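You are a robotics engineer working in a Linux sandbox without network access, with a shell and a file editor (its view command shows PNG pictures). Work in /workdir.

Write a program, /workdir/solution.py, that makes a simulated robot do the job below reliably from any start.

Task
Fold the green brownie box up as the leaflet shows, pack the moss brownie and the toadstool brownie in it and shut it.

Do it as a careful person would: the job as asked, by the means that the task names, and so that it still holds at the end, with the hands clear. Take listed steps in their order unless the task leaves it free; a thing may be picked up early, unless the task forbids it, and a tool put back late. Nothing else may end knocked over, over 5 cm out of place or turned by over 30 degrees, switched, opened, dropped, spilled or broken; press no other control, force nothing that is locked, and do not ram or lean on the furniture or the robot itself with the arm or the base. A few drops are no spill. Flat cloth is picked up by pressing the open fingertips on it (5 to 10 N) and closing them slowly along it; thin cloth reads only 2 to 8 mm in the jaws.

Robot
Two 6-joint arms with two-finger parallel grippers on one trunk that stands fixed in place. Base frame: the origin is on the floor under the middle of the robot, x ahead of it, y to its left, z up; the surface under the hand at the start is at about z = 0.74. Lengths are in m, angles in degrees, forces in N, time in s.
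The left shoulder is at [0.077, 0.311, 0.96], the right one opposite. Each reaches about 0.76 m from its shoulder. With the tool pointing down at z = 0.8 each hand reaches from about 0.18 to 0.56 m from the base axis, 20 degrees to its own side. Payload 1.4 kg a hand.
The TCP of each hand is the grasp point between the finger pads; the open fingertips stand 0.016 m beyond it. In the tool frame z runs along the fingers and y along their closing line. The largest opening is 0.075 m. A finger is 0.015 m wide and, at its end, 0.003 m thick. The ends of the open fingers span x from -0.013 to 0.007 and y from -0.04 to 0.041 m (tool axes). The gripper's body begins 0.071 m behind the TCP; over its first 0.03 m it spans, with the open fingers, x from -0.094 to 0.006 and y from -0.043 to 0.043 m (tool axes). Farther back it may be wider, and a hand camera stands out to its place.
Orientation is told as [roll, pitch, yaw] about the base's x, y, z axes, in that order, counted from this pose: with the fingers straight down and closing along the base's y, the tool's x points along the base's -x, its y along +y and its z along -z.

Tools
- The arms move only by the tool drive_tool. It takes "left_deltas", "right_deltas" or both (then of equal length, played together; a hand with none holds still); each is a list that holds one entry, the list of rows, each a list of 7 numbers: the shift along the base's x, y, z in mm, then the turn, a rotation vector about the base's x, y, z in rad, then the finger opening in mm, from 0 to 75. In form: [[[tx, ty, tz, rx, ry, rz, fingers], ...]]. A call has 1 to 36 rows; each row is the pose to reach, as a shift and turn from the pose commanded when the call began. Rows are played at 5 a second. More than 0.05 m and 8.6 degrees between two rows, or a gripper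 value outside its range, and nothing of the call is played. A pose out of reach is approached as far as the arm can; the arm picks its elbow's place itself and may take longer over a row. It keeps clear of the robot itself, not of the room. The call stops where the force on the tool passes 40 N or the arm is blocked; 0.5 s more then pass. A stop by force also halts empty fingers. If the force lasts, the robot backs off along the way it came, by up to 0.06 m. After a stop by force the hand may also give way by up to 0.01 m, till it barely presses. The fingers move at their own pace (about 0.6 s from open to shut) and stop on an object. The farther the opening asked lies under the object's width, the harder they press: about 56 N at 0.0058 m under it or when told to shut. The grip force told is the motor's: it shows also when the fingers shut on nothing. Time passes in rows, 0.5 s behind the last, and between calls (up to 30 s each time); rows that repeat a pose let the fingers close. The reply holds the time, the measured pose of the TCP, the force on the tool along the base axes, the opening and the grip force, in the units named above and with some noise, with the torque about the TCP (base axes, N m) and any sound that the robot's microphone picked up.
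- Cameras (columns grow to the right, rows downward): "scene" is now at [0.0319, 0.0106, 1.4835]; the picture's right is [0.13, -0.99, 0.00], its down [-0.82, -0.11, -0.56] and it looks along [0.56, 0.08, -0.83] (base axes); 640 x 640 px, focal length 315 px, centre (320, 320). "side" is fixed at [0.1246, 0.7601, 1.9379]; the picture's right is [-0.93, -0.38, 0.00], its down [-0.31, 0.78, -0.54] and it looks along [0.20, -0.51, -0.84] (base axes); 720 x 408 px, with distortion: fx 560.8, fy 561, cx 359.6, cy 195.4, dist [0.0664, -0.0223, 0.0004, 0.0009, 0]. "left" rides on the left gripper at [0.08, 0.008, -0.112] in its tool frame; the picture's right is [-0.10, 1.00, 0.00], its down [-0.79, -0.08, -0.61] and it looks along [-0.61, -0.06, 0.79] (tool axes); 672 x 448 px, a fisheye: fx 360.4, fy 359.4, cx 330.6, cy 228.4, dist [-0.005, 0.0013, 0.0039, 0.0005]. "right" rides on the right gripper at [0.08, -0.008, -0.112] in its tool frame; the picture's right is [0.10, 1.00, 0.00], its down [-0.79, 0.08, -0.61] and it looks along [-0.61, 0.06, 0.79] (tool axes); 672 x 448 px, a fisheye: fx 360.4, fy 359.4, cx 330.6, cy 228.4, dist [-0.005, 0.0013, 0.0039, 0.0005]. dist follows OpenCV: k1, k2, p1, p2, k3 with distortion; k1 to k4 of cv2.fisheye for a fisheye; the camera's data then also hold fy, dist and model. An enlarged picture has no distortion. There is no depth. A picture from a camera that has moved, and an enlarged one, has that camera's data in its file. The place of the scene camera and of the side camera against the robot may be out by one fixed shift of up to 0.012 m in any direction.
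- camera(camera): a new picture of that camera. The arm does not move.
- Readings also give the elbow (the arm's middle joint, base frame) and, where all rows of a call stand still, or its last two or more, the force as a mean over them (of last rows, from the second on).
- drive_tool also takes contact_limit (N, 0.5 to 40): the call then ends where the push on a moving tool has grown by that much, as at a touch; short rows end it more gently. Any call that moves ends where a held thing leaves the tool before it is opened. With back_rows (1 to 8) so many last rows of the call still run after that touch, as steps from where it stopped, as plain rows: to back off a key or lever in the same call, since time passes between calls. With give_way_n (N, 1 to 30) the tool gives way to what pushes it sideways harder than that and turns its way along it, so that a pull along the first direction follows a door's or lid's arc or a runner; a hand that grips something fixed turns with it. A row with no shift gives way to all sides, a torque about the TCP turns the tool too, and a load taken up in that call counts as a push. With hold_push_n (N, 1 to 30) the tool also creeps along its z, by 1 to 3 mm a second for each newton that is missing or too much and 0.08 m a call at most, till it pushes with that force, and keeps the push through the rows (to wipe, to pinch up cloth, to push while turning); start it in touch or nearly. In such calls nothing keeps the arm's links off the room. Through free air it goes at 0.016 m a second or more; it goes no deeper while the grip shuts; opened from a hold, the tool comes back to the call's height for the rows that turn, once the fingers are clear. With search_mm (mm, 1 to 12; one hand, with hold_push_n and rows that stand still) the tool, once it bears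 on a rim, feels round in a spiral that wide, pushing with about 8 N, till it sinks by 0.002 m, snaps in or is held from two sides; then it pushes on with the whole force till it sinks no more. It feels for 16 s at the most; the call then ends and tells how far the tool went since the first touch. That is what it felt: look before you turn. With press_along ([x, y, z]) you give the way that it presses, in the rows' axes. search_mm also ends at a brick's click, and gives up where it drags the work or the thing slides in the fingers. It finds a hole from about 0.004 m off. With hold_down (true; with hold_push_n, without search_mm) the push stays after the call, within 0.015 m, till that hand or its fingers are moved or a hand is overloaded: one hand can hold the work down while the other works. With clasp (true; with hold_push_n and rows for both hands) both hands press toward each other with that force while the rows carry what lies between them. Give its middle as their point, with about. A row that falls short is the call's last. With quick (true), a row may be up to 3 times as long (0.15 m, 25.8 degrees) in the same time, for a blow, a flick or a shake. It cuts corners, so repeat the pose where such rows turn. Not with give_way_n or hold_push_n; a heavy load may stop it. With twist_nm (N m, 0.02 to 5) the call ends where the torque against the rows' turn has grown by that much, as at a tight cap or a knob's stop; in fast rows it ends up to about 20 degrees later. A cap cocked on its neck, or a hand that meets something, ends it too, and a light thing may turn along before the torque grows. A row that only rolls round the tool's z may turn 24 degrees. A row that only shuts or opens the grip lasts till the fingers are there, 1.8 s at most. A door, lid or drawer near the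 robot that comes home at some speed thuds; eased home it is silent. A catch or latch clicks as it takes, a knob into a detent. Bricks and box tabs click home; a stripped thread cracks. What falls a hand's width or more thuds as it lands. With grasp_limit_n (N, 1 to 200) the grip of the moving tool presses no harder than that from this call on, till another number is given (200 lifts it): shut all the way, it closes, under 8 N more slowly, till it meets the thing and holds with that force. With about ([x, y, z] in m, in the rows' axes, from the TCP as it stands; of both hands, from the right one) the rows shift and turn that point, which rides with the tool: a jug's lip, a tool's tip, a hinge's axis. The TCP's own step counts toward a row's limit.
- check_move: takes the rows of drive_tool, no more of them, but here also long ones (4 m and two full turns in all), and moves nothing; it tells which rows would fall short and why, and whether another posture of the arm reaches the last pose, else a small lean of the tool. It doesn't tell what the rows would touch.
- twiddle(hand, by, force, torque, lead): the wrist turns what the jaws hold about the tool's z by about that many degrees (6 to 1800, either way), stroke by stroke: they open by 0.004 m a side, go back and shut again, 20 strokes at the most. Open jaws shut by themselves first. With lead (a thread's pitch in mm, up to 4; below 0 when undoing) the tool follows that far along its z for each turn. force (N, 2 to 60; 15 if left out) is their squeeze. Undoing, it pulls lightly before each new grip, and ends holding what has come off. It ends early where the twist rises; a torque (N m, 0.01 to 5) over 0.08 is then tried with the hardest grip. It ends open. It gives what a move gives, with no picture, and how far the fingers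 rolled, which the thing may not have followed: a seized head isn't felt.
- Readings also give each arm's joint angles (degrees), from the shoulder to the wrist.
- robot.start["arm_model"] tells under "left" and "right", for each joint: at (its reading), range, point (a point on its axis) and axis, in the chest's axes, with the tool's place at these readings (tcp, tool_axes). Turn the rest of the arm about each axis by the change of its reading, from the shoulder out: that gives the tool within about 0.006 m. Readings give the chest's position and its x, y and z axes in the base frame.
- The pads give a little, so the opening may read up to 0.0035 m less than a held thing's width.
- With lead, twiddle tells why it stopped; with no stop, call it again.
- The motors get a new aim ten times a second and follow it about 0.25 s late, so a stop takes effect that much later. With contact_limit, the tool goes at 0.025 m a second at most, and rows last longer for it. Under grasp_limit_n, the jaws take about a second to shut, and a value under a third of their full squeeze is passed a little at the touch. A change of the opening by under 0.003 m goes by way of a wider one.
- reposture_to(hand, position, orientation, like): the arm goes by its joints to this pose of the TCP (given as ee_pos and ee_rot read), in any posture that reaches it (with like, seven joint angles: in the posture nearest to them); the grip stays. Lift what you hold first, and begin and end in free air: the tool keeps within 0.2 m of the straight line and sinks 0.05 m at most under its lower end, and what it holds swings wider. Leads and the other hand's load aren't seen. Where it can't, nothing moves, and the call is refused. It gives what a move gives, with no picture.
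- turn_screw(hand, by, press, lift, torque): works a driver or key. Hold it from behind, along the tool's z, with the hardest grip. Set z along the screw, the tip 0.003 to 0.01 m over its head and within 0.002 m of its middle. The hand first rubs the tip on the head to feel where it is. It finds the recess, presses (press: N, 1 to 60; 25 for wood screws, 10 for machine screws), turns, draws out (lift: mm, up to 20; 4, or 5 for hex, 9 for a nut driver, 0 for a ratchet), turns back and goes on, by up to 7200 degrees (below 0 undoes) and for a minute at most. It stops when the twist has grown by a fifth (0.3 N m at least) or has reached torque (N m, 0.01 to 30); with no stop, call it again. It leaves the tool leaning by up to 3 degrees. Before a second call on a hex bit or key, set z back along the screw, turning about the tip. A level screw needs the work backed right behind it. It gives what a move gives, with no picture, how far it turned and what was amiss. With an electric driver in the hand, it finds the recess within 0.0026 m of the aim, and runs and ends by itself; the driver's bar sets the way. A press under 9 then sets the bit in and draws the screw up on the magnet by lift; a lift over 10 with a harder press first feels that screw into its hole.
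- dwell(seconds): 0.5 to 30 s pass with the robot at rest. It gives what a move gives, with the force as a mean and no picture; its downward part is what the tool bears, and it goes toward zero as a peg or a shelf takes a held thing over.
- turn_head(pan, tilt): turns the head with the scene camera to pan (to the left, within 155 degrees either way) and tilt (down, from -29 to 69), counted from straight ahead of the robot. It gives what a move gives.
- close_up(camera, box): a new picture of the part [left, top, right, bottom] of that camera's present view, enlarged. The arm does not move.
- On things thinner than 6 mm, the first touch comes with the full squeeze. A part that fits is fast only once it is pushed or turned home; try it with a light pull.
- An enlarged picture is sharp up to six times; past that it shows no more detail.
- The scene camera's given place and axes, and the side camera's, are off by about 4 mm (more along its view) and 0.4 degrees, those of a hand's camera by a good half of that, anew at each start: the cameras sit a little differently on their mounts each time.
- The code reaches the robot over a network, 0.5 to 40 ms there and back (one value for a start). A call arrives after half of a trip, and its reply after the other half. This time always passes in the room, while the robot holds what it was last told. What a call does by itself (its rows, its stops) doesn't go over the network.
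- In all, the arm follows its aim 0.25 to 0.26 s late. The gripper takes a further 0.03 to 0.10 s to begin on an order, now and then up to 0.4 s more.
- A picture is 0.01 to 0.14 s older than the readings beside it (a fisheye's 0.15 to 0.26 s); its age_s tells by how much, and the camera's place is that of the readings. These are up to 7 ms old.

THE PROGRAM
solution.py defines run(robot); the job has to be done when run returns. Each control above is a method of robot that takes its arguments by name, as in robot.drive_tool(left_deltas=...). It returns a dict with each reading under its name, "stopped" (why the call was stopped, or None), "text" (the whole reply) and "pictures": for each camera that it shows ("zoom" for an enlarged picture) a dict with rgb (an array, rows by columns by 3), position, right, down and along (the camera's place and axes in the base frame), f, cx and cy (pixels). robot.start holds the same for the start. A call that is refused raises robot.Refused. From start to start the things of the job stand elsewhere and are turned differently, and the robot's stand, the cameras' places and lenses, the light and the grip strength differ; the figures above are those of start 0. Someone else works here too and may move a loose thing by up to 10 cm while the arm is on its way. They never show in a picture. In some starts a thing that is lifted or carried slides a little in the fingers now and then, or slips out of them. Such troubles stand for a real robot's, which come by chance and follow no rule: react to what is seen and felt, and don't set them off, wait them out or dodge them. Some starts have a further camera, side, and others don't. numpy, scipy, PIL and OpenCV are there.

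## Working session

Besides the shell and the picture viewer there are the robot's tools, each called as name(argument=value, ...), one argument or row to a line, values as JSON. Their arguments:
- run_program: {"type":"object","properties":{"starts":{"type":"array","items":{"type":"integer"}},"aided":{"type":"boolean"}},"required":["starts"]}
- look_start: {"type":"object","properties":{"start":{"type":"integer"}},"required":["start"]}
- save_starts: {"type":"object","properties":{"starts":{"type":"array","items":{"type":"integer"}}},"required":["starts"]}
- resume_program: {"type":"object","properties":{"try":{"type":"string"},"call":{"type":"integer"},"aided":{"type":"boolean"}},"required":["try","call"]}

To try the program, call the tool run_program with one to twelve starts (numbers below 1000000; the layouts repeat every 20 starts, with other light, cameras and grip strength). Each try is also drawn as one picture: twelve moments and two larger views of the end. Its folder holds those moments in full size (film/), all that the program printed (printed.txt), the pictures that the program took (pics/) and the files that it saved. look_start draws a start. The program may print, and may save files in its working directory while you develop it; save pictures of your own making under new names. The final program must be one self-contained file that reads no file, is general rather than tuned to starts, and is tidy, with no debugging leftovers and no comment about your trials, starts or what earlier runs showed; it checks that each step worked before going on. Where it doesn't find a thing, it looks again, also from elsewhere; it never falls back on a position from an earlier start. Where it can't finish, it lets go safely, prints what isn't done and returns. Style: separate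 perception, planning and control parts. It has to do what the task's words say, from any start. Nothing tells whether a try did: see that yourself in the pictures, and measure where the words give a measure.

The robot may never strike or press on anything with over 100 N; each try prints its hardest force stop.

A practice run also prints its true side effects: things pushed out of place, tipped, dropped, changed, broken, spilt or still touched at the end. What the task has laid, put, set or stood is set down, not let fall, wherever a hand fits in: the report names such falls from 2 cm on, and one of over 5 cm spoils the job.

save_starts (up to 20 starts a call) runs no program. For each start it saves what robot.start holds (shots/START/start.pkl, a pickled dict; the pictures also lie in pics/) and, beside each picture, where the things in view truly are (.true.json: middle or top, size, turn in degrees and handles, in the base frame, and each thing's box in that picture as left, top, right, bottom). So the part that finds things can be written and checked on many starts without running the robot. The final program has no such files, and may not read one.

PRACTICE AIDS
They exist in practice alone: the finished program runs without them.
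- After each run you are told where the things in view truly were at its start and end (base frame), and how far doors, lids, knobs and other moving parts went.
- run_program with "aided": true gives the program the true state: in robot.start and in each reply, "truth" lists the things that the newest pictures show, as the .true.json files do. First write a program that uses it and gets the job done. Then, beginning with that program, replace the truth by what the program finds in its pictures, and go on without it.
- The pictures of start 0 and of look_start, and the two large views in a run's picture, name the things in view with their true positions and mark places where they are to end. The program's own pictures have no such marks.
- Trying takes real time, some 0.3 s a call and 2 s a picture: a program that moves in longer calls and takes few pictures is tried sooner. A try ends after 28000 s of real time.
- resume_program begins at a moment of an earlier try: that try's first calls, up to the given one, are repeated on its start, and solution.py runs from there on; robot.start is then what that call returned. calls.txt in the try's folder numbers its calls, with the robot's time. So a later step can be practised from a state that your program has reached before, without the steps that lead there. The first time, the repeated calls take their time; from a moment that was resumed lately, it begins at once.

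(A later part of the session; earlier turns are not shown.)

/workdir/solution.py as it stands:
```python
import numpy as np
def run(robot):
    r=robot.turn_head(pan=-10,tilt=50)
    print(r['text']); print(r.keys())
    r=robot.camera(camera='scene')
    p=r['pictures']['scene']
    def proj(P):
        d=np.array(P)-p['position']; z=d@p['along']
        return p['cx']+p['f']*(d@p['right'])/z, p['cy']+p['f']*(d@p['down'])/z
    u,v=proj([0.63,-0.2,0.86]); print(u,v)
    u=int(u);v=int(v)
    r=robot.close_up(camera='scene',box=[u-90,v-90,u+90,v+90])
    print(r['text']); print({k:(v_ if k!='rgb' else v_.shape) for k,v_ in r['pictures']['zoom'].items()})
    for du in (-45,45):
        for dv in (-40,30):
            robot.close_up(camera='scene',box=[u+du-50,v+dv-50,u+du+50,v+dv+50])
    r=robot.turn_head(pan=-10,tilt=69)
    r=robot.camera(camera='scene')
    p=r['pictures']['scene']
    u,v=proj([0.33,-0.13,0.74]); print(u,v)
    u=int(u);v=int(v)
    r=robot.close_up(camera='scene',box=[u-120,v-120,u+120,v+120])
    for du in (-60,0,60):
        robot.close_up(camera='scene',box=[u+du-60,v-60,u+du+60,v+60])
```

```bash
cd /workdir; python3 -c "
from PIL import Image
import numpy as np
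a=[np.array(Image.open(f'runs/002_start5/pics/{i:03d}_zoom.png')) for i in (4,6,5,7)]
Image.fromarray(np.vstack([np.hstack(a[:2]),np.hstack(a[2:])])).save('tmp/leaf.png')
a=[np.array(Image.open(f'runs/002_start5/pics/{i:03d}_zoom.png')) for i in (11,13)]
Image.fromarray(np.hstack(a[:2])).save('tmp/blank.png')
"
```

```text
(no output)
```

View /workdir/tmp/leaf.png

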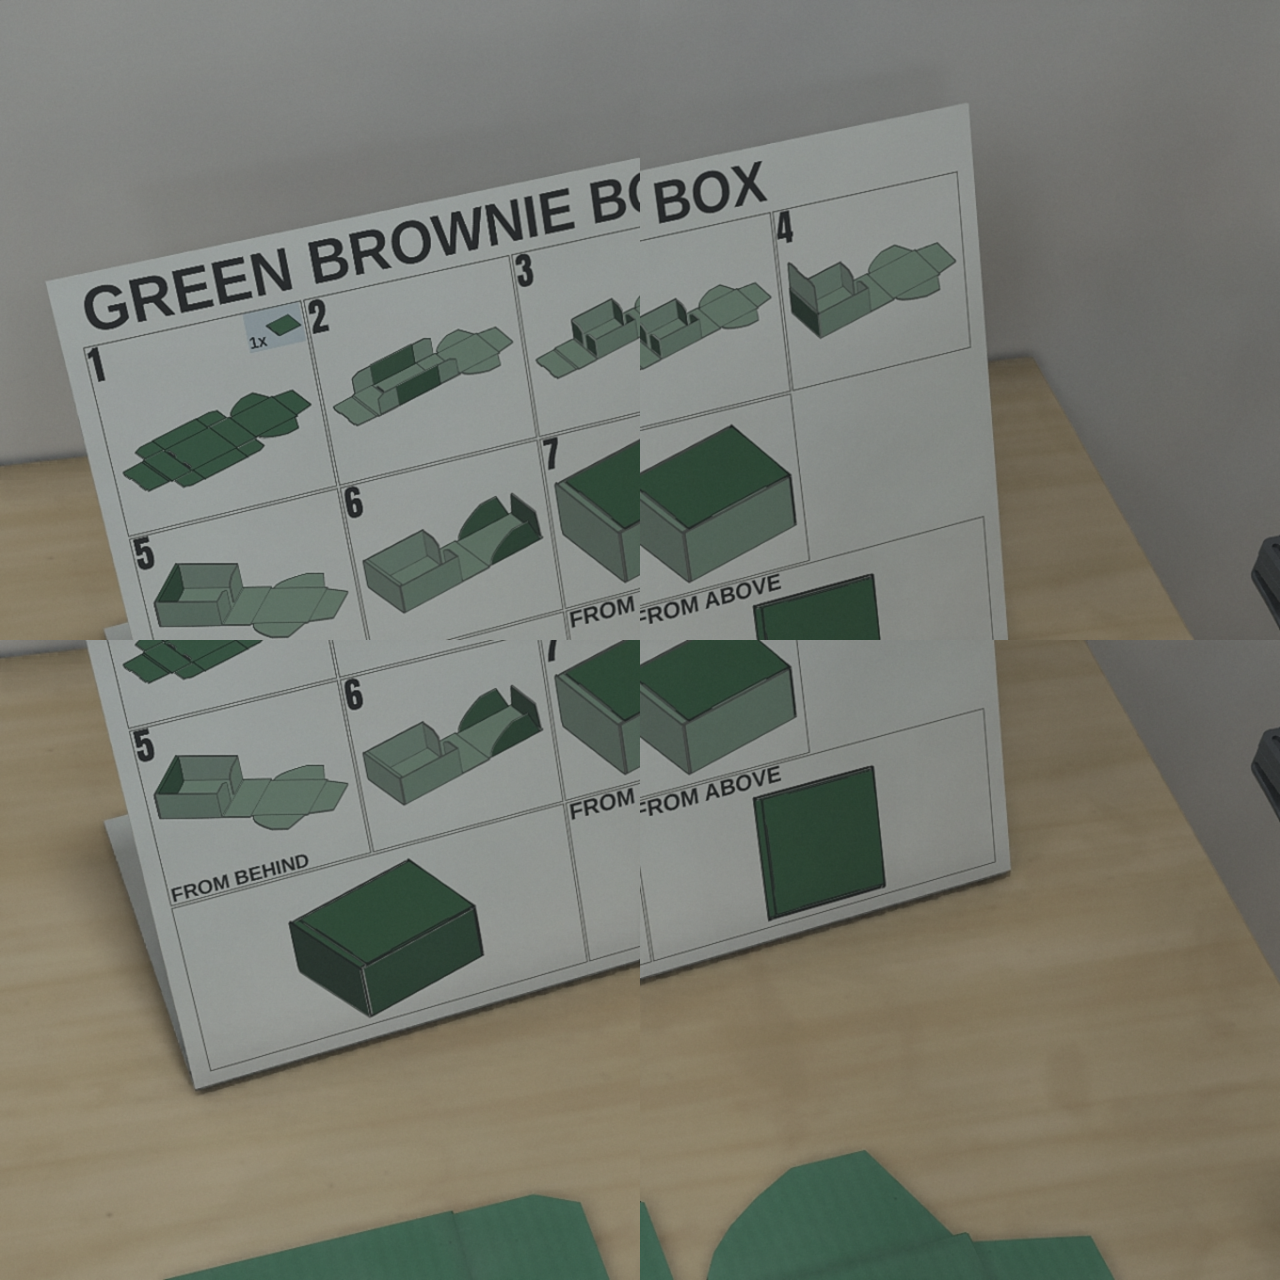

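View /workdir/tmp/blank.png

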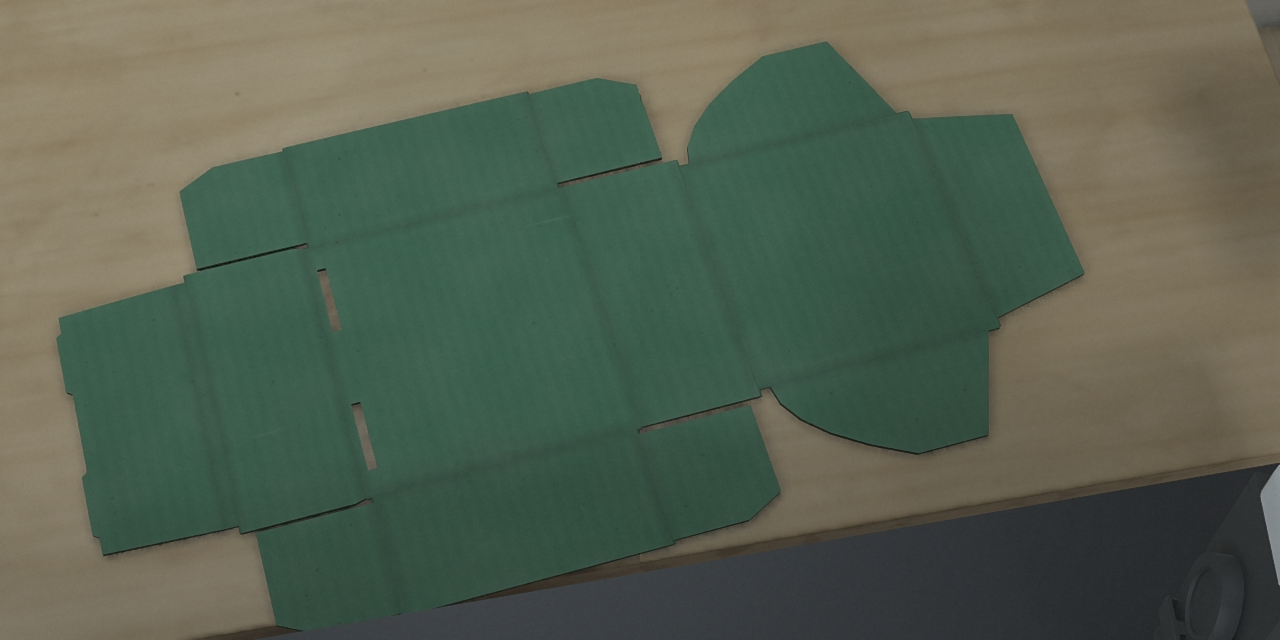

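```bash
cd /workdir; python3 -c "
import json,glob,numpy as np
from collections import defaultdict
acc=defaultdict(list)
for i in range(20):
    d={}
    for f in glob.glob(f'shots/{i}/pics/*.true.json'):
        for x in json.load(open(f))['things']: d[x['name']]=x
    b=d['green brownie box']; c=np.array(b['centre']); 
    # yaw from lid pivot
    a=np.radians(b['yaw']-180)
    if 'green brownie box lid' in d:
        v=np.array(d['green brownie box lid']['pivot'])-c
        a=np.arctan2(v[1],v[0])+np.pi/2
    R=np.array([[np.cos(a),-np.sin(a),0],[np.sin(a),np.cos(a),0],[0,0,1]])
    for n,x in d.items():
        if 'green' in n:
            for k in ('centre','pivot','top'):
                if k in x: acc[n,k].append(R.T@(np.array(x[k])-c))
            if 'handles' in x:
                for j,h in enumerate(x['handles']): acc[n,'h%d'%j].append(R.T@(np.array(h)-c))
            if 'axis' in x: acc[n,'axis'].append(R.T@np.array(x['axis'])/1000)
            if 'shut_open' in x: acc[n,'so'].append(np.array(x['shut_open'])/1000)
    if i==0: print(list(d))
    print(i,[ (n,x['centre'],x.get('size'),x.get('yaw')) for n,x in d.items() if 'green' not in n and ('brownie' in n or 'leaf' in n or 'tray' in n or 'slate' in n) and n not in('moss brownie','toadstool brownie')])
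for k in sorted(acc): print(k,len(acc[k]),np.round(np.mean(acc[k],0)*1000,1),np.round(np.std(acc[k],0)*1000,1))
"
```

```text
['green brownie box', 'moss brownie', 'green brownie box inside', 'toadstool brownie', 'green brownie box back wall', 'green brownie box right back ear', 'green brownie box right side', 'green brownie box lid', 'wafer ridge roll', 'green brownie box right lid wing', 'green brownie box left back ear', 'cottage door', 'marble wafer board', 'green brownie box left side', 'green brownie box left lid wing', 'forked fir half']
0 []
1 [('marble brownie board', [0.458, 0.169, 0.744], [0.1, 0.24, 0.008], -113.0)]
2 [('marble brownie board', [0.319, 0.205, 0.744], [0.1, 0.24, 0.008], -93.0)]
3 [('marble brownie board', [0.444, 0.196, 0.744], [0.1, 0.24, 0.008], -79.0)]
4 []
5 []
6 []
7 [('marble brownie board', [0.36, 0.294, 0.744], [0.1, 0.24, 0.008], 108.0)]
8 []
9 []
10 []
11 []
12 [('marble brownie board', [0.408, 0.281, 0.744], [0.1, 0.24, 0.008], 73.0)]
13 []
14 [('marble brownie board', [0.366, 0.247, 0.744], [0.1, 0.24, 0.008], 100.0)]
15 []
16 [('marble brownie board', [0.517, 0.127, 0.744], [0.1, 0.24, 0.008], 95.0)]
17 []
18 []
19 []
('green brownie box', 'centre') 20 [0. 0. 0.] [0. 0. 0.]
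('green brownie box back wall', 'axis') 17 [-1.  0.  0.] [0. 0. 0.]
('green brownie box back wall', 'centre') 17 [   0.2 -103.2    0. ] [0.6 0.4 0. ]
('green brownie box back wall', 'pivot') 17 [  0.1 -71.5   0. ] [0.5 0.4 0. ]
('green brownie box back wall', 'so') 17 [90.  0.] [0. 0.]
('green brownie box front wall', 'axis') 15 [1. 0. 0.] [0. 0. 0.]
('green brownie box front wall', 'centre') 15 [  0.  103.5   0. ] [0.6 0.4 0. ]
('green brownie box front wall', 'pivot') 15 [ 0.1 71.6  0. ] [0.6 0.4 0. ]
('green brownie box front wall', 'so') 15 [90.  0.] [0. 0.]
('green brownie box inner wall', 'axis') 7 [1. 0. 0.] [0. 0. 0.]
('green brownie box inner wall', 'centre') 7 [-1.000e-01  1.726e+02  0.000e+00] [0.7 0.5 0. ]
('green brownie box inner wall', 'h0') 7 [-1.000e-01  1.957e+02  0.000e+00] [0.7 0.5 0. ]
('green brownie box inner wall', 'pivot') 7 [1.000e-01 1.413e+02 0.000e+00] [0.5 0.2 0. ]
('green brownie box inner wall', 'so') 7 [90.  0.] [0. 0.]
('green brownie box inside', 'top') 20 [ 0.  -1.6  2. ] [0.5 0.5 0. ]
('green brownie box left back ear', 'axis') 8 [-1.  0.  0.] [0. 0. 0.]
('green brownie box left back ear', 'centre') 8 [102.9 -97.8   0. ] [0.3 0.3 0. ]
('green brownie box left back ear', 'h0') 8 [  90.6 -120.5    0. ] [0.4 0.5 0. ]
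('green brownie box left back ear', 'pivot') 8 [103.8 -68.2   0. ] [0.3 0.5 0. ]
('green brownie box left back ear', 'so') 8 [90.  0.] [0. 0.]
('green brownie box left front ear', 'axis') 6 [1. 0. 0.] [0. 0. 0.]
('green brownie box left front ear', 'centre') 6 [102.9  97.8   0. ] [0.6 0.7 0. ]
('green brownie box left front ear', 'h0') 6 [ 90.6 120.6   0. ] [0.7 0.6 0. ]
('green brownie box left front ear', 'pivot') 6 [103.7  68.3   0. ] [0.4 0.4 0. ]
('green brownie box left front ear', 'so') 6 [90.  0.] [0. 0.]
('green brownie box left lid wing', 'axis') 3 [-0. -1.  0.] [0. 0. 0.]
('green brownie box left lid wing', 'centre') 3 [  90.  -204.8    0. ] [0.6 0.4 0. ]
('green brownie box left lid wing', 'h0') 3 [ 113.6 -221.2    0. ] [0.3 0.3 0. ]
('green brownie box left lid wing', 'pivot') 3 [  66.5 -201.6    0. ] [0.3 0.3 0. ]
('green brownie box left lid wing', 'so') 3 [90.  0.] [0. 0.]
('green brownie box left side', 'axis') 13 [-0. -1.  0.] [0. 0. 0.]
('green brownie box left side', 'centre') 13 [103.2   0.2   0. ] [0.3 0.6 0. ]
('green brownie box left side', 'pivot') 13 [71.5  0.2  0. ] [0.4 0.6 0. ]
('green brownie box left side', 'so') 13 [90.  0.] [0. 0.]
('green brownie box lid', 'axis') 9 [-1.  0.  0.] [0. 0. 0.]
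('green brownie box lid', 'centre') 9 [-1.000e-01 -2.013e+02  0.000e+00] [0.4 0.4 0. ]
('green brownie box lid', 'pivot') 9 [   0.  -134.7    0. ] [0.  0.4 0. ]
('green brownie box lid', 'so') 9 [90.  0.] [0. 0.]
('green brownie box lid flap', 'axis') 1 [-1.  0.  0.] [0. 0. 0.]
('green brownie box lid flap', 'centre') 1 [  -0.4 -294.3    0. ] [0. 0. 0.]
('green brownie box lid flap', 'h0') 1 [  -0.4 -314.4    0. ] [0. 0. 0.]
('green brownie box lid flap', 'pivot') 1 [  -0.8 -267.2    0. ] [0. 0. 0.]
('green brownie box lid flap', 'so') 1 [90.  0.] [0. 0.]
('green brownie box right back ear', 'axis') 18 [-1.  0.  0.] [0. 0. 0.]
('green brownie box right back ear', 'centre') 18 [-102.9  -97.6    0. ] [0.6 0.6 0. ]
('green brownie box right back ear', 'h0') 18 [ -98.7 -120.2    0. ] [0.6 0.6 0. ]
('green brownie box right back ear', 'pivot') 18 [-103.7  -68.2    0. ] [0.5 0.6 0. ]
('green brownie box right back ear', 'so') 18 [90.  0.] [0. 0.]
('green brownie box right front ear', 'axis') 12 [ 1. -0.  0.] [0. 0. 0.]
('green brownie box right front ear', 'centre') 12 [-102.7   98.     0. ] [0.7 0.5 0. ]
('green brownie box right front ear', 'h0') 12 [-98.7 120.4   0. ] [0.7 0.5 0. ]
('green brownie box right front ear', 'pivot') 12 [-103.8   68.4    0. ] [0.5 0.6 0. ]
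('green brownie box right front ear', 'so') 12 [90.  0.] [0. 0.]
('green brownie box right lid wing', 'axis') 7 [0. 1. 0.] [0. 0. 0.]
('green brownie box right lid wing', 'centre') 7 [ -90.8 -204.3    0. ] [0.2 0.4 0. ]
('green brownie box right lid wing', 'h0') 7 [-114.4 -220.2    0. ] [0.5 0.5 0. ]
('green brownie box right lid wing', 'pivot') 7 [ -67.4 -201.1    0. ] [0.4 0.3 0. ]
('green brownie box right lid wing', 'so') 7 [90.  0.] [0. 0.]
('green brownie box right side', 'axis') 18 [0. 1. 0.] [0. 0. 0.]
('green brownie box right side', 'centre') 18 [-103.1   -0.     0. ] [0.5 0.7 0. ]
('green brownie box right side', 'pivot') 18 [-71.4  -0.1   0. ] [0.4 0.5 0. ]
('green brownie box right side', 'so') 18 [90.  0.] [0. 0.]
('green brownie box wall top', 'axis') 9 [ 1. -0.  0.] [0. 0. 0.]
('green brownie box wall top', 'centre') 9 [  0.2 138.2   0. ] [0.9 0.3 0. ]
('green brownie box wall top', 'pivot') 9 [1.000e-01 1.346e+02 0.000e+00] [0.8 0.5 0. ]
('green brownie box wall top', 'so') 9 [90.  0.] [0. 0.]
```

```bash
cd /workdir; mkdir -p dev; cat > dev/util.py <<'EOF'
import json, numpy as np, cv2, pickle, glob
from PIL import Image, ImageDraw
def load(path):
    p=json.load(open(path.replace('.png','.json')))
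    for k in ('position','right','down','along','dist'):
        if k in p: p[k]=np.array(p[k])
    p['rgb']=np.array(Image.open(path).convert('RGB'))
    return p
def project(p,P):
    d=np.asarray(P,float)-p['position']
    x=d@p['right'];y=d@p['down'];z=d@p['along']
    m=p.get('model')
    if m=='fisheye':
        r=np.hypot(x,y)+1e-12; th=np.arctan2(r,z); k=p['dist']
        t=th*(1+k[0]*th**2+k[1]*th**4+k[2]*th**6+k[3]*th**8)
        a,b=x/r*t,y/r*t
    else:
        a,b=x/z,y/z
        if m=='radial':
            k=p['dist'];r2=a*a+b*b;s=1+k[0]*r2+k[1]*r2*r2+k[4]*r2**3
            a,b=a*s+2*k[2]*a*b+k[3]*(r2+2*a*a), b*s+k[2]*(r2+2*b*b)+2*k[3]*a*b
    return np.stack([p['cx']+p['f']*a,p['cy']+p.get('fy',p['f'])*b],-1)
EOF
python3 -c "
import sys; sys.path.insert(0,'dev')
from util import *
c=np.array([0.331,-0.052,0.743]); a=np.radians(5.2)
ex=np.array([np.cos(a),np.sin(a),0]);ey=np.array([-np.sin(a),np.cos(a),0])
S=3
out=None
V,U=np.mgrid[0:300*S,0:580*S]
X=(150-V/S)/1000; Y=(230-U/S)/1000
P=c+X[...,None]*ex+Y[...,None]*ey
for i in (10,12,11,13):
    p=load(f'runs/002_start5/pics/{i:03d}_zoom.png')
    uv=project(p,P).astype(np.float32)
    im=cv2.remap(p['rgb'],uv[...,0]-.5,uv[...,1]-.5,cv2.INTER_CUBIC)
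    ok=(uv>3).all(-1)&(uv<637).all(-1)
    if out is None: out=im
    out[ok]=im[ok]
out=np.clip(out.astype(float)*1.7,0,255).astype(np.uint8)
I=Image.fromarray(out);D=ImageDraw.Draw(I)
for y in range(-340,231,20):
    D.line([((230-y)*S,0),((230-y)*S,10)],fill='red'); D.text(((230-y)*S-8,12),str(y),fill='red')
for x in range(-140,141,20):
    D.line([(0,(150-x)*S),(10,(150-x)*S)],fill='red'); D.text((12,(150-x)*S-5),str(x),fill='red')
I.save('tmp/rect.png')
Image.fromarray(out).save('tmp/rect_raw.png')
g=out.astype(float); m=((g[...,1]-g[...,0])>10).astype(np.uint8)
cs,_=cv2.findContours(m,cv2.RETR_LIST,cv2.CHAIN_APPROX_NONE)
for cc in cs:
    if len(cc)>100:
        ap=cv2.approxPolyDP(cc,2.0,True)[:,0]
        print([(round(150-v/S,1),round(230-u/S,1)) for u,v in ap.tolist()])
"
```

```text
[(-67.7, 133.0), (-67.3, 110.3), (-68.3, 127.3)]
[(-66.7, 80.3), (-68.3, 81.0), (-67.7, 98.7), (-67.3, 89.0), (-65.7, 83.7)]
[(-14.7, 77.3), (-15.7, 74.0), (-51.0, 74.3), (-51.0, 78.0), (-49.3, 78.7), (-16.7, 78.7)]
[(63.3, 78.0), (63.3, 75.0), (62.0, 74.3), (27.3, 74.7), (27.3, 78.0), (30.3, 79.0), (62.3, 79.0)]
[(60.7, 217.0), (30.0, 216.7), (27.7, 214.0), (-13.3, 213.3), (-15.0, 213.7), (-17.3, 216.3), (-21.0, 216.7), (-48.3, 216.3), (-51.3, 213.3), (-58.7, 213.3), (-60.0, 210.7), (-62.7, 147.3), (-67.0, 145.7), (-67.0, 134.7), (-68.0, 135.0), (-68.7, 139.0), (-116.0, 138.7), (-123.0, 126.3), (-126.7, 80.3), (-128.7, 67.7), (-128.3, 63.7), (-129.3, 63.7), (-128.0, 55.7), (-128.0, -55.7), (-126.0, -58.7), (-126.0, -96.3), (-115.3, -116.3), (-68.7, -116.3), (-68.0, -58.0), (-66.7, -57.7), (-65.3, -60.7), (-65.0, -123.0), (-61.7, -124.3), (-61.7, -128.3), (-62.7, -129.3), (-71.7, -131.3), (-82.3, -138.3), (-93.7, -150.7), (-104.0, -166.7), (-115.3, -189.7), (-115.3, -225.0), (-114.7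, -226.7), (-64.7, -246.3), (-61.7, -248.3), (-61.3, -253.7), (-59.7, -255.0), (-56.7, -255.0), (-55.3, -256.3), (-44.7, -306.3), (-42.7, -308.7), (55.7, -308.3), (57.7, -304.0), (67.7, -256.3), (69.3, -254.3), (73.0, -254.0), (73.7, -247.7), (125.3, -227.0), (127.7, -225.0), (127.7, -188.3), (116.7, -166.3), (106.0, -150.0), (95.3, -138.3), (83.7, -130.7), (74.3, -128.7), (73.3, -127.3), (73.3, -124.0), (76.7, -122.7), (77.7, -120.3), (77.7, -59.7), (78.7, -57.0), (80.3, -57.7), (80.7, -62.3), (80.3, -114.0), (81.3, -115.7), (128.3, -115.3), (138.3, -96.3), (138.3, -57.3), (140.3, -55.3), (140.7, 78.7), (138.7, 82.0), (139.0, 119.7), (128.7, 139.7), (81.7, 139.7), (79.7, 138.7), (79.0, 146.7), (75.0, 148.0), (72.3, 213.3), (63.7, 214.0)]
```

View /workdir/tmp/rect.png

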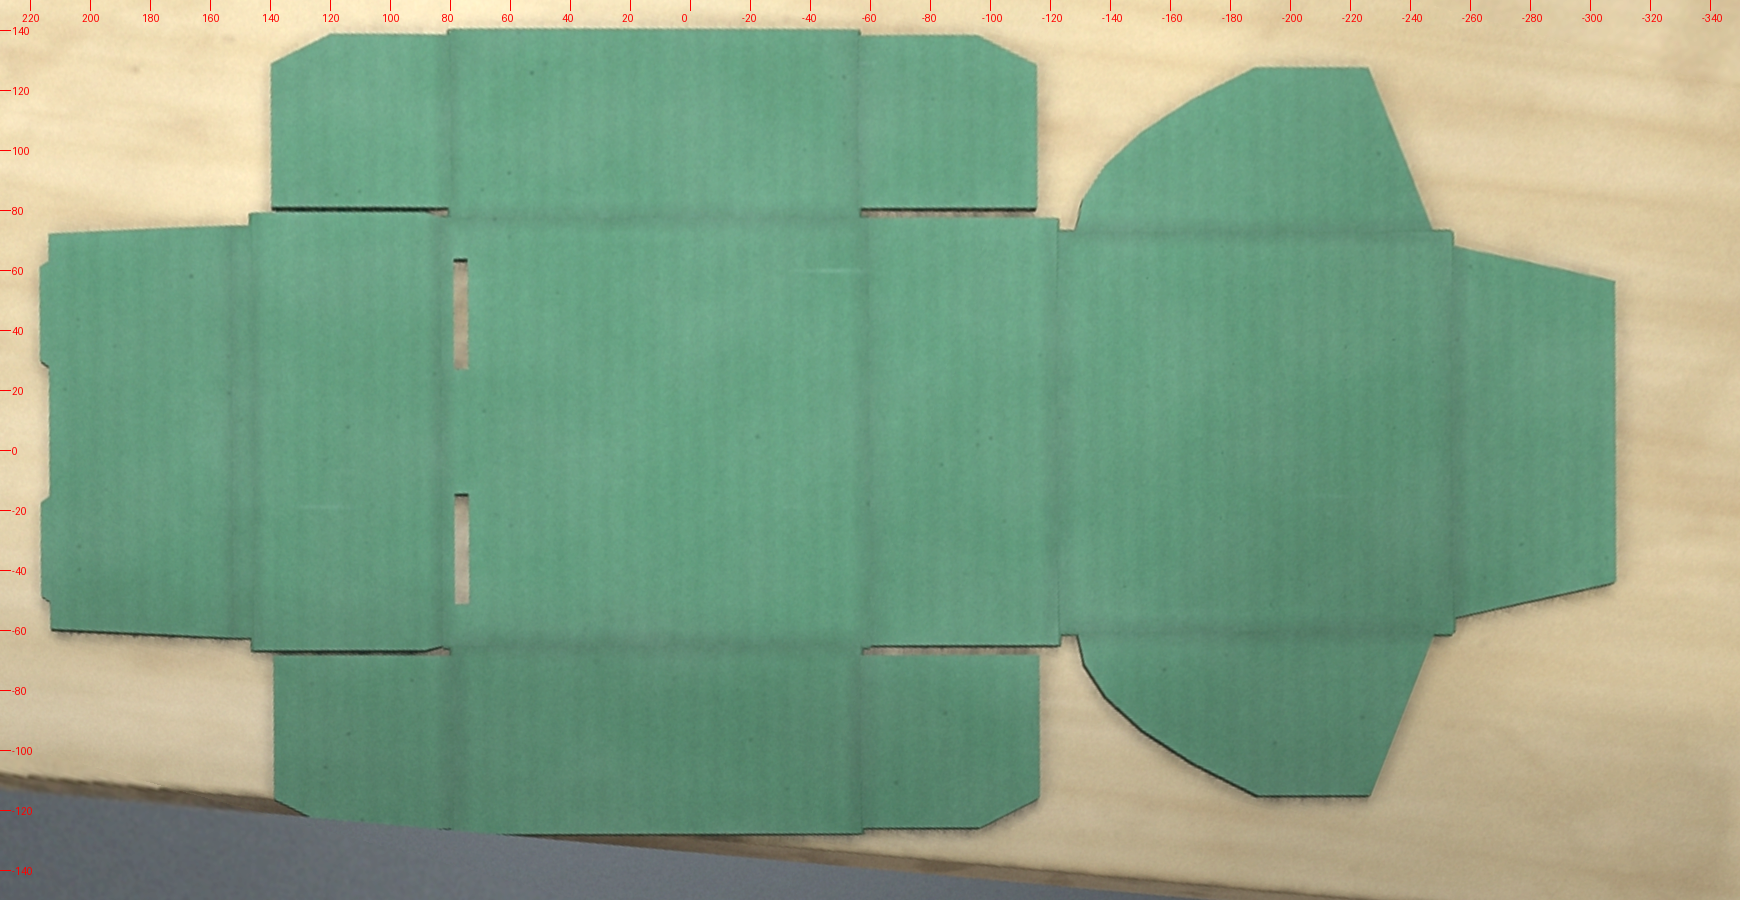

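```bash
cd /workdir
cat > dev/lib0.py <<'EOF'
import numpy as np, time, json
from scipy.spatial.transform import Rotation as Rot
R0=np.diag([-1.,1,-1])
def rpy(r,p,y): return Rot.from_euler('xyz',[r,p,y],degrees=True).as_matrix()@R0
def rv(axis,deg):
    a=np.array(axis,float); return Rot.from_rotvec(a/np.linalg.norm(a)*np.radians(deg)).as_matrix()
def proj(p,P):
    d=np.array(P)-p['position']; z=d@p['along']
    return p['cx']+p['f']*(d@p['right'])/z, p['cy']+p['f']*(d@p['down'])/z
class Bot:
    def __init__(s,robot):
        s.r=robot; s.last=robot.start; s.n=0
        s.cmd={h:s.pose(h) for h in ('left','right')}
        s.gap={h:s.last[h+'_finger_gap']*1000 for h in ('left','right')}
    def pose(s,h): return np.array(s.last[h+'_ee_pos']), rpy(*s.last[h+'_ee_rot'])
    def call(s,name,**k):
        r=getattr(s.r,name)(**k); s.n+=1
        if 'left_ee_pos' in r: s.last=r
        return r
    def show(s,h,tag=''):
        p,R=s.pose(h); c,C=s.cmd[h]
        print(f"#{s.n} {tag} {h} t={s.last['clock']} p={np.round(p*1000,1)} e={np.round((p-c)*1000,1)} er={np.round(np.degrees(Rot.from_matrix(R@C.T).as_rotvec()),1)} F={s.last[h+'_contact_force']} gap={s.last[h+'_finger_gap']*1000:.1f} g={s.last[h+'_grip_force']} stop={s.last['stopped']}")
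    def rows(s,h,way,step,ang):
        p0,Ra=s.cmd[h]; g0=s.gap[h]; out=[]
        for p,R,g in way:
            g=g0 if g is None else g
            w=Rot.from_matrix(R@Ra.T).as_rotvec()
            n=int(max(1,np.ceil(np.linalg.norm(p-p0)/step),np.ceil(np.degrees(np.linalg.norm(w))/ang)))
            for i in range(1,n+1):
                out.append((p0+(p-p0)*i/n,Rot.from_rotvec(w*i/n).as_matrix()@Ra,g0+(g-g0)*i/n))
            p0,Ra,g0=p,R,g
        return out
    def go(s,step=0.03,ang=8,kw={},**ways):
        rows={h:s.rows(h,w,step,ang) for h,w in ways.items()}
        n=max(len(v) for v in rows.values())
        for v in rows.values(): v+= [v[-1]]*(n-len(v))
        for i in range(0,n,36):
            a={}
            for h,v in rows.items():
                c,C=s.cmd[h]
                a[h+'_deltas']=[[[*map(float,(p-c)*1000),*map(float,Rot.from_matrix(R@C.T).as_rotvec()),float(np.clip(g,0,75))] for p,R,g in v[i:i+36]]]
            r=s.call('drive_tool',**a,**kw)
            for h,v in rows.items():
                p,R,g=v[i:i+36][-1]; s.cmd[h]=(p,R); s.gap[h]=g
                if r['stopped'] or 'hold_push_n' in kw: s.cmd[h]=s.pose(h)
            if r['stopped']: break
        return r
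    def zoom(s,P,half,cam='scene'):
        if not hasattr(s,'cam'): s.cam={}
        if cam not in s.cam: s.cam[cam]=s.call('camera',camera=cam)['pictures'][cam]
        u,v=proj(s.cam[cam],P); H,W=s.cam[cam]['rgb'].shape[:2]
        u=int(np.clip(u,half,W-half)); v=int(np.clip(v,half,H-half))
        return s.call('close_up',camera=cam,box=[u-half,v-half,u+half,v+half])
def angles(r):
    return {t['name'].replace('green brownie box','').strip():(t['now'] if 'now' in t else (t.get('centre'),t.get('yaw'),t.get('tilt'))) for t in tr(r) if t['name'].startswith('green') and 'inside' not in t['name']}
def tr(r):
    t=r.get('truth',[])
    return t['things'] if isinstance(t,dict) else t
EOF
cat > dev/e1.py <<'EOF'
def run(robot):
    b=Bot(robot)
    print(type(robot.start['truth']))
    b.call('turn_head',pan=0,tilt=60)
    P=np.array([0.36,-0.12,1.0])
    first=True
    for R,g in [(rpy(0,0,0),75),(rpy(80,0,0),75),(rpy(80,0,0),0),(rpy(0,-70,0),0),(rpy(0,-70,0),75),(rv([0,0,1],40)@rv([1,0,0],90)@rpy(0,-90,0),75),(rv([0,0,1],40)@rv([1,0,0],-90)@rpy(0,-90,0),75),(rv([0,0,1],40)@rpy(0,-90,0),40)]:
        t=time.time()
        r=b.go(right=[(P,R,g),(P,R,g),(P,R,g),(P,R,g)])
        if first: print(r['text'],r.keys(),r['pictures'].keys()); first=False
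        b.show('right'); print(r['right_joint angles'],time.time()-t)
        p,Rm=b.pose('right')
        b.zoom(p+Rm@np.array([-0.01,0,-0.06]),75)
        b.zoom(p+Rm@np.array([-0.01,0,-0.06]),75,'side')
EOF
cat dev/lib0.py dev/e1.py > solution.py
```

```text
(no output)
```

run_program(
  starts=[5],
  aided=true,
)

```text
start 5: the program ran to its end; ended at 29 s after 27 calls; force stops 0; side effects: none; picture: runs/003_start5/film.png
truly, at the start (base frame, m): green brownie box middle [0.331, -0.052, 0.741], turned -175.0 degrees; moss brownie middle [0.467, 0.325, 0.758], turned 103.0 degrees; green brownie box inside top [0.331, -0.054, 0.743], turned -175.0 degrees; toadstool brownie middle [0.35, 0.298, 0.758], turned 103.0 degrees; green brownie box lid flap middle [0.359, -0.345, 0.741], turned to -0.0 degrees (shut 90.0, open 0.0); wafer ridge roll middle [0.298, 0.52, 0.76], turned 0.0 degrees; marble wafer board middle [0.298, 0.52, 0.748], turned -90.0 degrees; green brownie box lid middle [0.35, -0.252, 0.741], turned to -0.0 degrees (shut 90.0, open 0.0); green brownie box left lid wing middle [0.44, -0.247, 0.741], turned to 0.0 degrees (shut 90.0, open 0.0); green brownie box right lid wing middle [0.26, -0.264, 0.741], turned to 0.0 degrees (shut 90.0, open 0.0); cottage fence middle [0.408, 0.475, 0.771], turned -90.0 degrees; cottage door middle [0.408, 0.572, 0.775], turned -90.0 degrees; forked fir half middle [0.458, 0.458, 0.788], turned -90.0 degrees; forked fir half middle [0.458, 0.562, 0.788], turned -90.0 degrees; fir drying rack middle [0.458, 0.51, 0.749], turned -90.0 degrees; green brownie box back wall middle [0.341, -0.155, 0.741], turned to -0.0 degrees (shut 90.0, open 0.0)
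truly, at the end (base frame, m): green brownie box middle [0.331, -0.052, 0.741], turned -175.0 degrees; moss brownie middle [0.467, 0.325, 0.758], turned 103.0 degrees; green brownie box inside top [0.331, -0.054, 0.743], turned -175.0 degrees; toadstool brownie middle [0.35, 0.298, 0.758], turned 103.0 degrees; green brownie box back wall middle [0.341, -0.155, 0.741], turned to -0.0 degrees (shut 90.0, open 0.0); wafer ridge roll middle [0.298, 0.52, 0.76], turned 0.0 degrees; green brownie box left back ear middle [0.443, -0.14, 0.741], turned to 0.0 degrees (shut 90.0, open 0.0); green brownie box left side middle [0.434, -0.042, 0.741], turned to -0.0 degrees (shut 90.0, open 0.0); marble wafer board middle [0.298, 0.52, 0.748], turned -90.0 degrees; green brownie box right back ear middle [0.238, -0.159, 0.741], turned to 0.0 degrees (shut 90.0, open 0.0); green brownie box lid middle [0.35, -0.252, 0.741], turned to -0.0 degrees (shut 90.0, open 0.0); green brownie box right side middle [0.229, -0.062, 0.741], turned to -0.0 degrees (shut 90.0, open 0.0); green brownie box left lid wing middle [0.44, -0.247, 0.741], turned to 0.0 degrees (shut 90.0, open 0.0); green brownie box right lid wing middle [0.26, -0.264, 0.741], turned to 0.0 degrees (shut 90.0, open 0.0); green brownie box front wall middle [0.322, 0.051, 0.741], turned to -0.0 degrees (shut 90.0, open 0.0); cottage fence middle [0.408, 0.475, 0.771], turned -90.0 degrees
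truly, parts that move: green brownie box lid flap turns from 90 (shut) to 0 (open) degrees: -0 at the start, -0 to -0 on the way, -0 at the end; green brownie box lid turns from 90 (shut) to 0 (open) degrees: -0 at the start, -0 to -0 on the way, -0 at the end; green brownie box left lid wing turns from 90 (shut) to 0 (open) degrees: 0 at the start, 0 to 0 on the way, 0 at the end; green brownie box right lid wing turns from 90 (shut) to 0 (open) degrees: 0 at the start, 0 to 0 on the way, 0 at the end; green brownie box back wall turns from 90 (shut) to 0 (open) degrees: -0 at the start, -0 to -0 on the way, -0 at the end; green brownie box left back ear turns from 90 (shut) to 0 (open) degrees: 0 at the start, 0 to 0 on the way, 0 at the end; green brownie box left side turns from 90 (shut) to 0 (open) degrees: -0 at the start, -0 to -0 on the way, -0 at the end; green brownie box right back ear turns from 90 (shut) to 0 (open) degrees: 0 at the start, 0 to 0 on the way, 0 at the end
os: [0.3595, -0.123, 1.0017]
right_ee_rot: [0.7, -0.5, 0.6]
right_contact_force: [-8.3, -5.3, -4.7]
right_mean force: [-8.02, -4.71, -4.72]
right_moment: [0.07, -0.06, 0.07]
right_finger_gap: 0.0749
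right_grip_force: 0.0
right_joint angles: [27.2, 26.0, 0.0, 67.5, 85.8, 89.6, 26.6]
right_elbow: [0.181, -0.2382, 1.197]
right joints allow a turn about the tool's z of: [90.0, -150.0]
chest position: [0.0002, -0.0001, 0.9599]
chest axes: [[1.0, 0.0, 0.0], [0.0, 1.0, 0.0], [0.0, 0.0, 1.0]]
head pan, tilt: [0.0, 60.0] dict_keys(['stopped', 'text', 'clock', 'left_ee_pos', 'left_ee_rot', 'left_contact_force', 'left_mean force', 'left_moment', 'left_finger_gap', 'left_grip_force', 'left_joint angles', 'left_elbow', 'right_ee_pos', 'right_ee_rot', 'right_contact_force', 'right_mean force', 'right_moment', 'right_finger_gap', 'right_grip_force', 'right_joint angles', 'right_elbow', "right joints allow a turn about the tool's z of", 'chest position', 'chest axes', 'head pan, tilt', 'truth', 'pictures']) dict_keys([])
#2  right t=4.7 p=[ 359.5 -123.  1001.7] e=[-0.5 -3.   1.7] er=[ 0.7 -0.5  0.6] F=[-8.3, -5.3, -4.7] gap=74.9 g=0.0 stop=None
[27.2, 26.0, 0.0, 67.5, 85.8, 89.6, 26.6] 2.649604320526123
#7  right t=8.2 p=[ 360.6 -117.2 1001.5] e=[0.6 2.8 1.5] er=[-1.4 -0.9  0.1] F=[2.1, -1.6, 1.8] gap=74.9 g=0.1 stop=None
[3.3, 16.7, 0.0, 112.1, 35.0, 11.9, 15.6] 2.861772060394287
#10  right t=10.0 p=[ 360.5 -117.2 1002. ] e=[0.5 2.8 2. ] er=[-1.1 -1.1  0.2] F=[-2.5, 1.8, 1.4] gap=0.0 g=41.0 stop=None
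[3.3, 16.8, 0.0, 112.1, 35.0, 11.6, 15.4] 1.5737183094024658
#13  right t=13.8 p=[ 360.7 -119.1 1005.9] e=[0.7 0.9 5.9] er=[ 1.   0.3 -0.1] F=[0.8, -1.7, 3.5] gap=0.0 g=41.9 stop=None
[48.3, -19.3, 0.0, 138.9, -0.7, 134.2, 22.1] 2.175086736679077
#16  right t=15.6 p=[ 361.1 -118.9 1005.7] e=[1.1 1.1 5.7] er=[ 1. -0.  0.] F=[1.0, -0.3, 2.8] gap=74.6 g=0.0 stop=None
[48.3, -19.3, 0.0, 139.2, -1.6, 134.2, 21.7] 1.3740153312683105
#19  right t=19.2 p=[ 362.5 -117.2 1002.8] e=[2.5 2.8 2.8] er=[-0.7 -0.3 -0.2] F=[0.6, 0.5, 2.9] gap=74.6 g=0.1 stop=None
[11.9, -2.2, 0.0, 166.6, -74.1, 62.0, 89.2] 2.124831438064575
#22  right t=25.0 p=[ 363.1 -119.2 1000.7] e=[3.1 0.8 0.7] er=[0.4 0.6 0.2] F=[3.0, -1.2, 2.5] gap=74.6 g=0.1 stop=None
[35.9, -7.8, 0.0, 172.0, -74.1, 85.8, -89.4] 3.2998085021972656
#25  right t=28.6 p=[ 357.4 -120.7  994.7] e=[-2.6 -0.7 -5.3] er=[-0.8 -0.2 -0.3] F=[-2.5, 0.6, -3.6] gap=39.8 g=0.1 stop=None
[23.5, -22.6, 0.0, 166.8, -53.9, 73.8, -0.8] 2.013274669647217
```

```bash
cd /workdir; cat > dev/mont.py <<'EOF'
import sys,glob,numpy as np
from PIL import Image, ImageDraw
# mont.py run pattern cols size [first last]
run,pat,cols,size=sys.argv[1],sys.argv[2],int(sys.argv[3]),int(sys.argv[4])
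d=sorted(glob.glob(f'runs/{run}*'))[-1] if run!='last' else sorted(glob.glob('runs/*'))[-1]
fs=sorted(sum([glob.glob(f'{d}/pics/*{p}*.png') for p in pat.split(',')],[]))
if len(sys.argv)>5: fs=[f for f in fs if int(sys.argv[5])<=int(f.split('/')[-1].split('_')[0])<=int(sys.argv[6])]
ims=[]
for f in fs:
    I=Image.open(f).convert('RGB'); a=np.array(I).astype(float); a=255*np.clip(a/np.percentile(a,99),0,1)**0.8
    I=Image.fromarray(a.astype(np.uint8)); I=I.resize((size,size*I.height//I.width),Image.LANCZOS)
    ImageDraw.Draw(I).text((3,3),f.split('/')[-1][:-4],fill='red'); ims.append(I)
h=max(i.height for i in ims)
M=Image.new('RGB',(cols*size,h*((len(ims)+cols-1)//cols)))
for k,I in enumerate(ims): M.paste(I,(k%cols*size,k//cols*h))
M.save('tmp/m.png'); print(d,len(ims))
EOF
python3 dev/mont.py 003 zoom 4 400
```

```text
runs/003_start5 16
```

View /workdir/tmp/m.png

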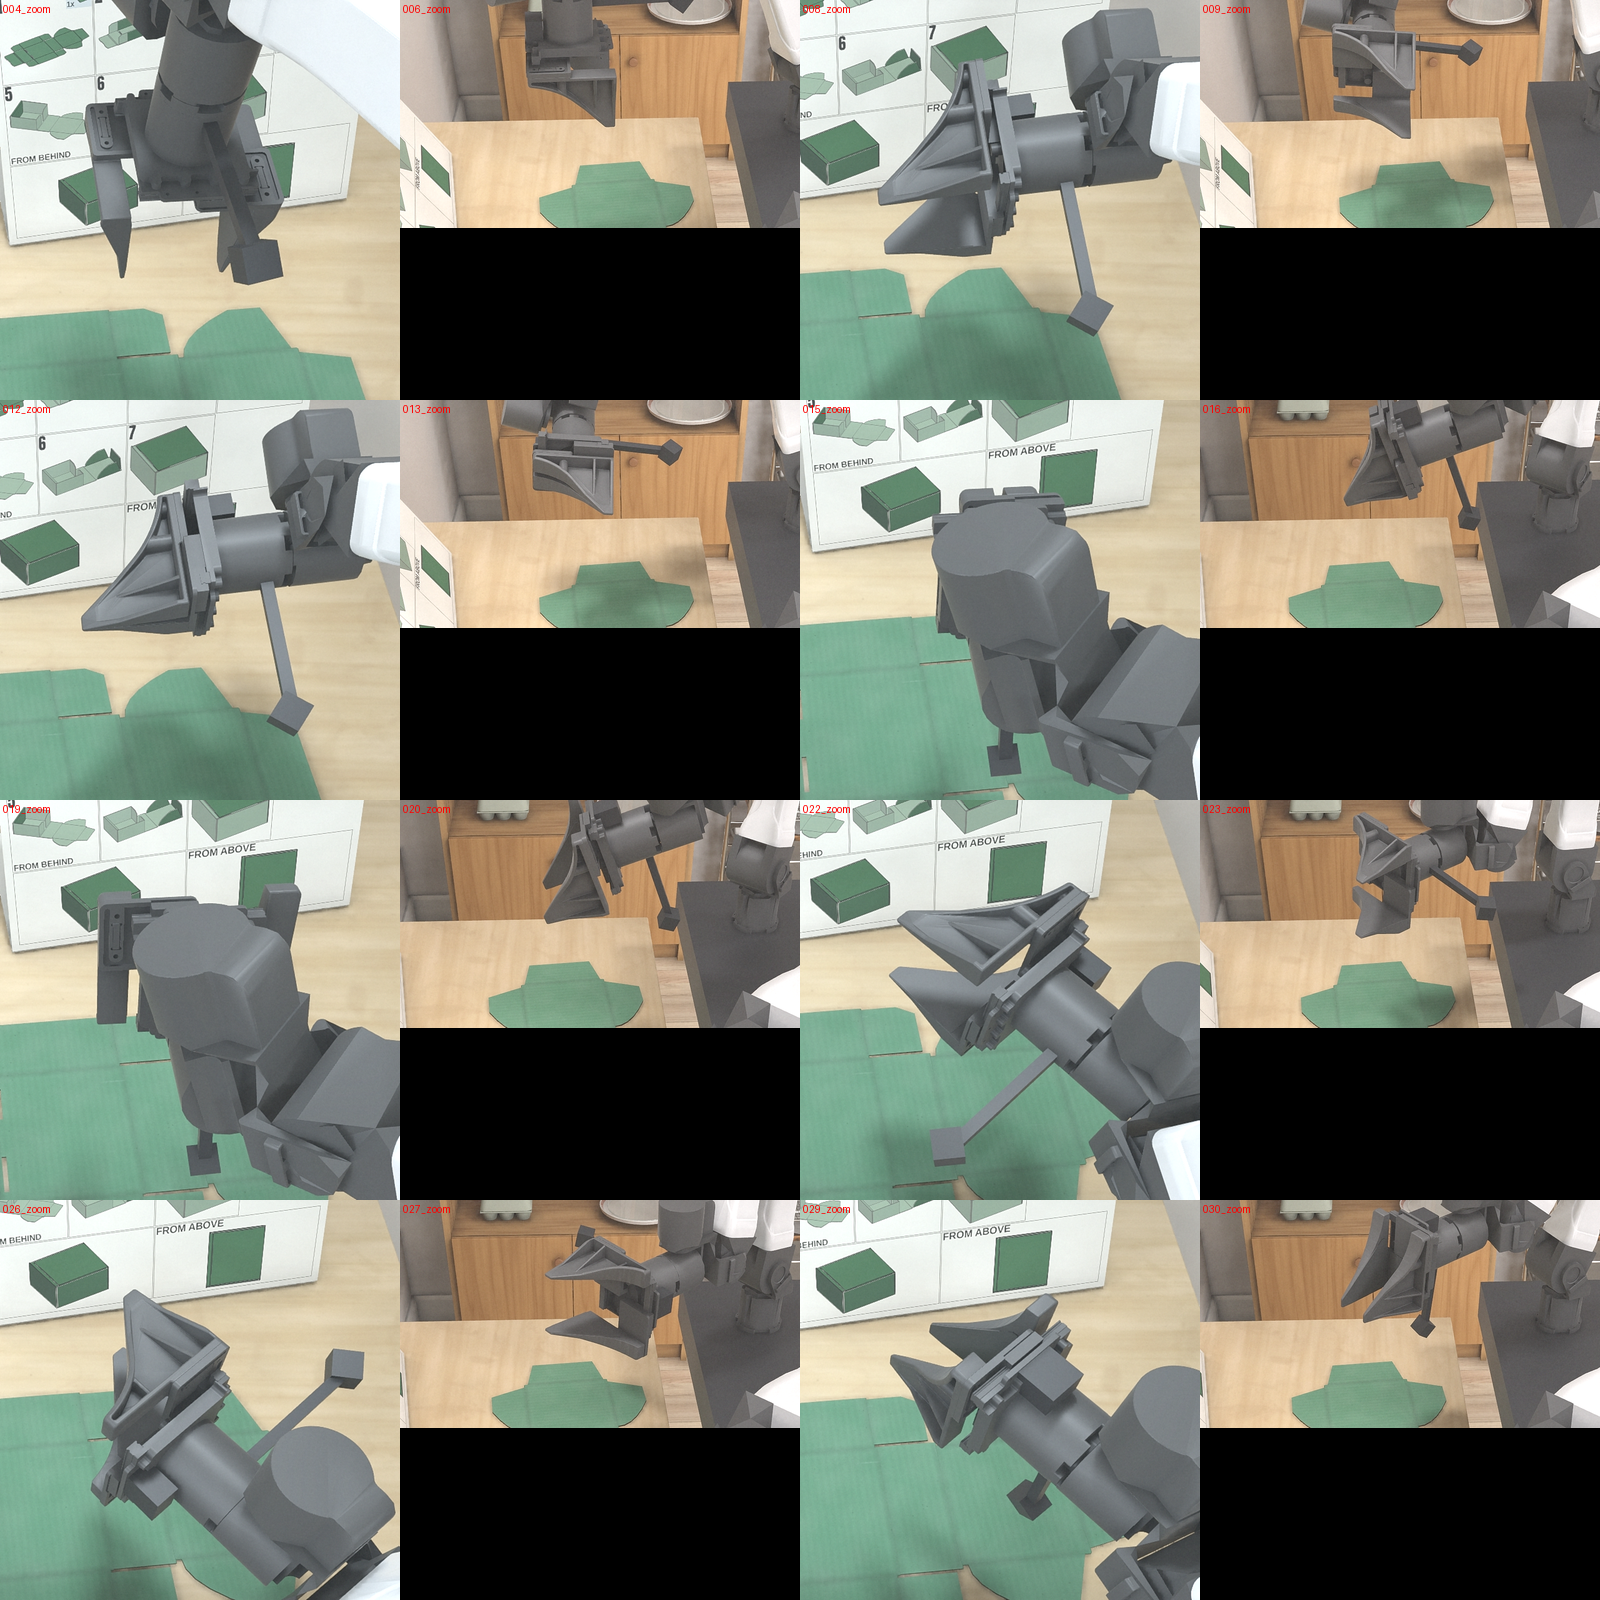

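```bash
cd /workdir; python3 -c "
import sys; sys.path.insert(0,'dev')
from util import *
from lib0 import rpy, rv
from scipy.spatial.transform import Rotation as Rot
def rect(f,p0,R,ax,off):
    p=load(f); S=4
    V,U=np.mgrid[0:220*S,0:220*S]
    A=(U/S-110)/1000; Z=(V/S-190)/1000
    P=p0+A[...,None]*R[:,ax]+Z[...,None]*R[:,2]+off*R[:,1-ax]
    uv=project(p,P).astype(np.float32)
    im=cv2.remap(p['rgb'],uv[...,0]-.5,uv[...,1]-.5,cv2.INTER_CUBIC)
    im=(255*np.clip(im/200,0,1)**.7).astype(np.uint8)
    I=Image.fromarray(im);D=ImageDraw.Draw(I)
    for a in range(-100,101,20):
        D.line([((a+110)*S,0),((a+110)*S,880)],fill=(255,120,120)); D.text(((a+110)*S+2,2),str(a),fill='red')
    for z in range(-180,31,20):
        D.line([(0,(z+190)*S),(880,(z+190)*S)],fill=(255,120,120)); D.text((2,(z+190)*S),str(z),fill='red')
    return np.array(I)
def E(e): return Rot.from_rotvec(np.radians(e)).as_matrix()
sh=np.array([.006,.0115,0])*.6
a=rect('runs/003_start5/pics/012_zoom.png',np.array([360.5,-117.2,1002])/1000+sh,E([-1.1,-1.1,.2])@rpy(80,0,0),0,0.003)
b=rect('runs/003_start5/pics/004_zoom.png',np.array([359.5,-123,1001.7])/1000+sh,rpy(.7,-.5,.6),1,0.0)
Image.fromarray(np.hstack([a,b])).save('tmp/m.png')
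"
```

```text
(no output)
```

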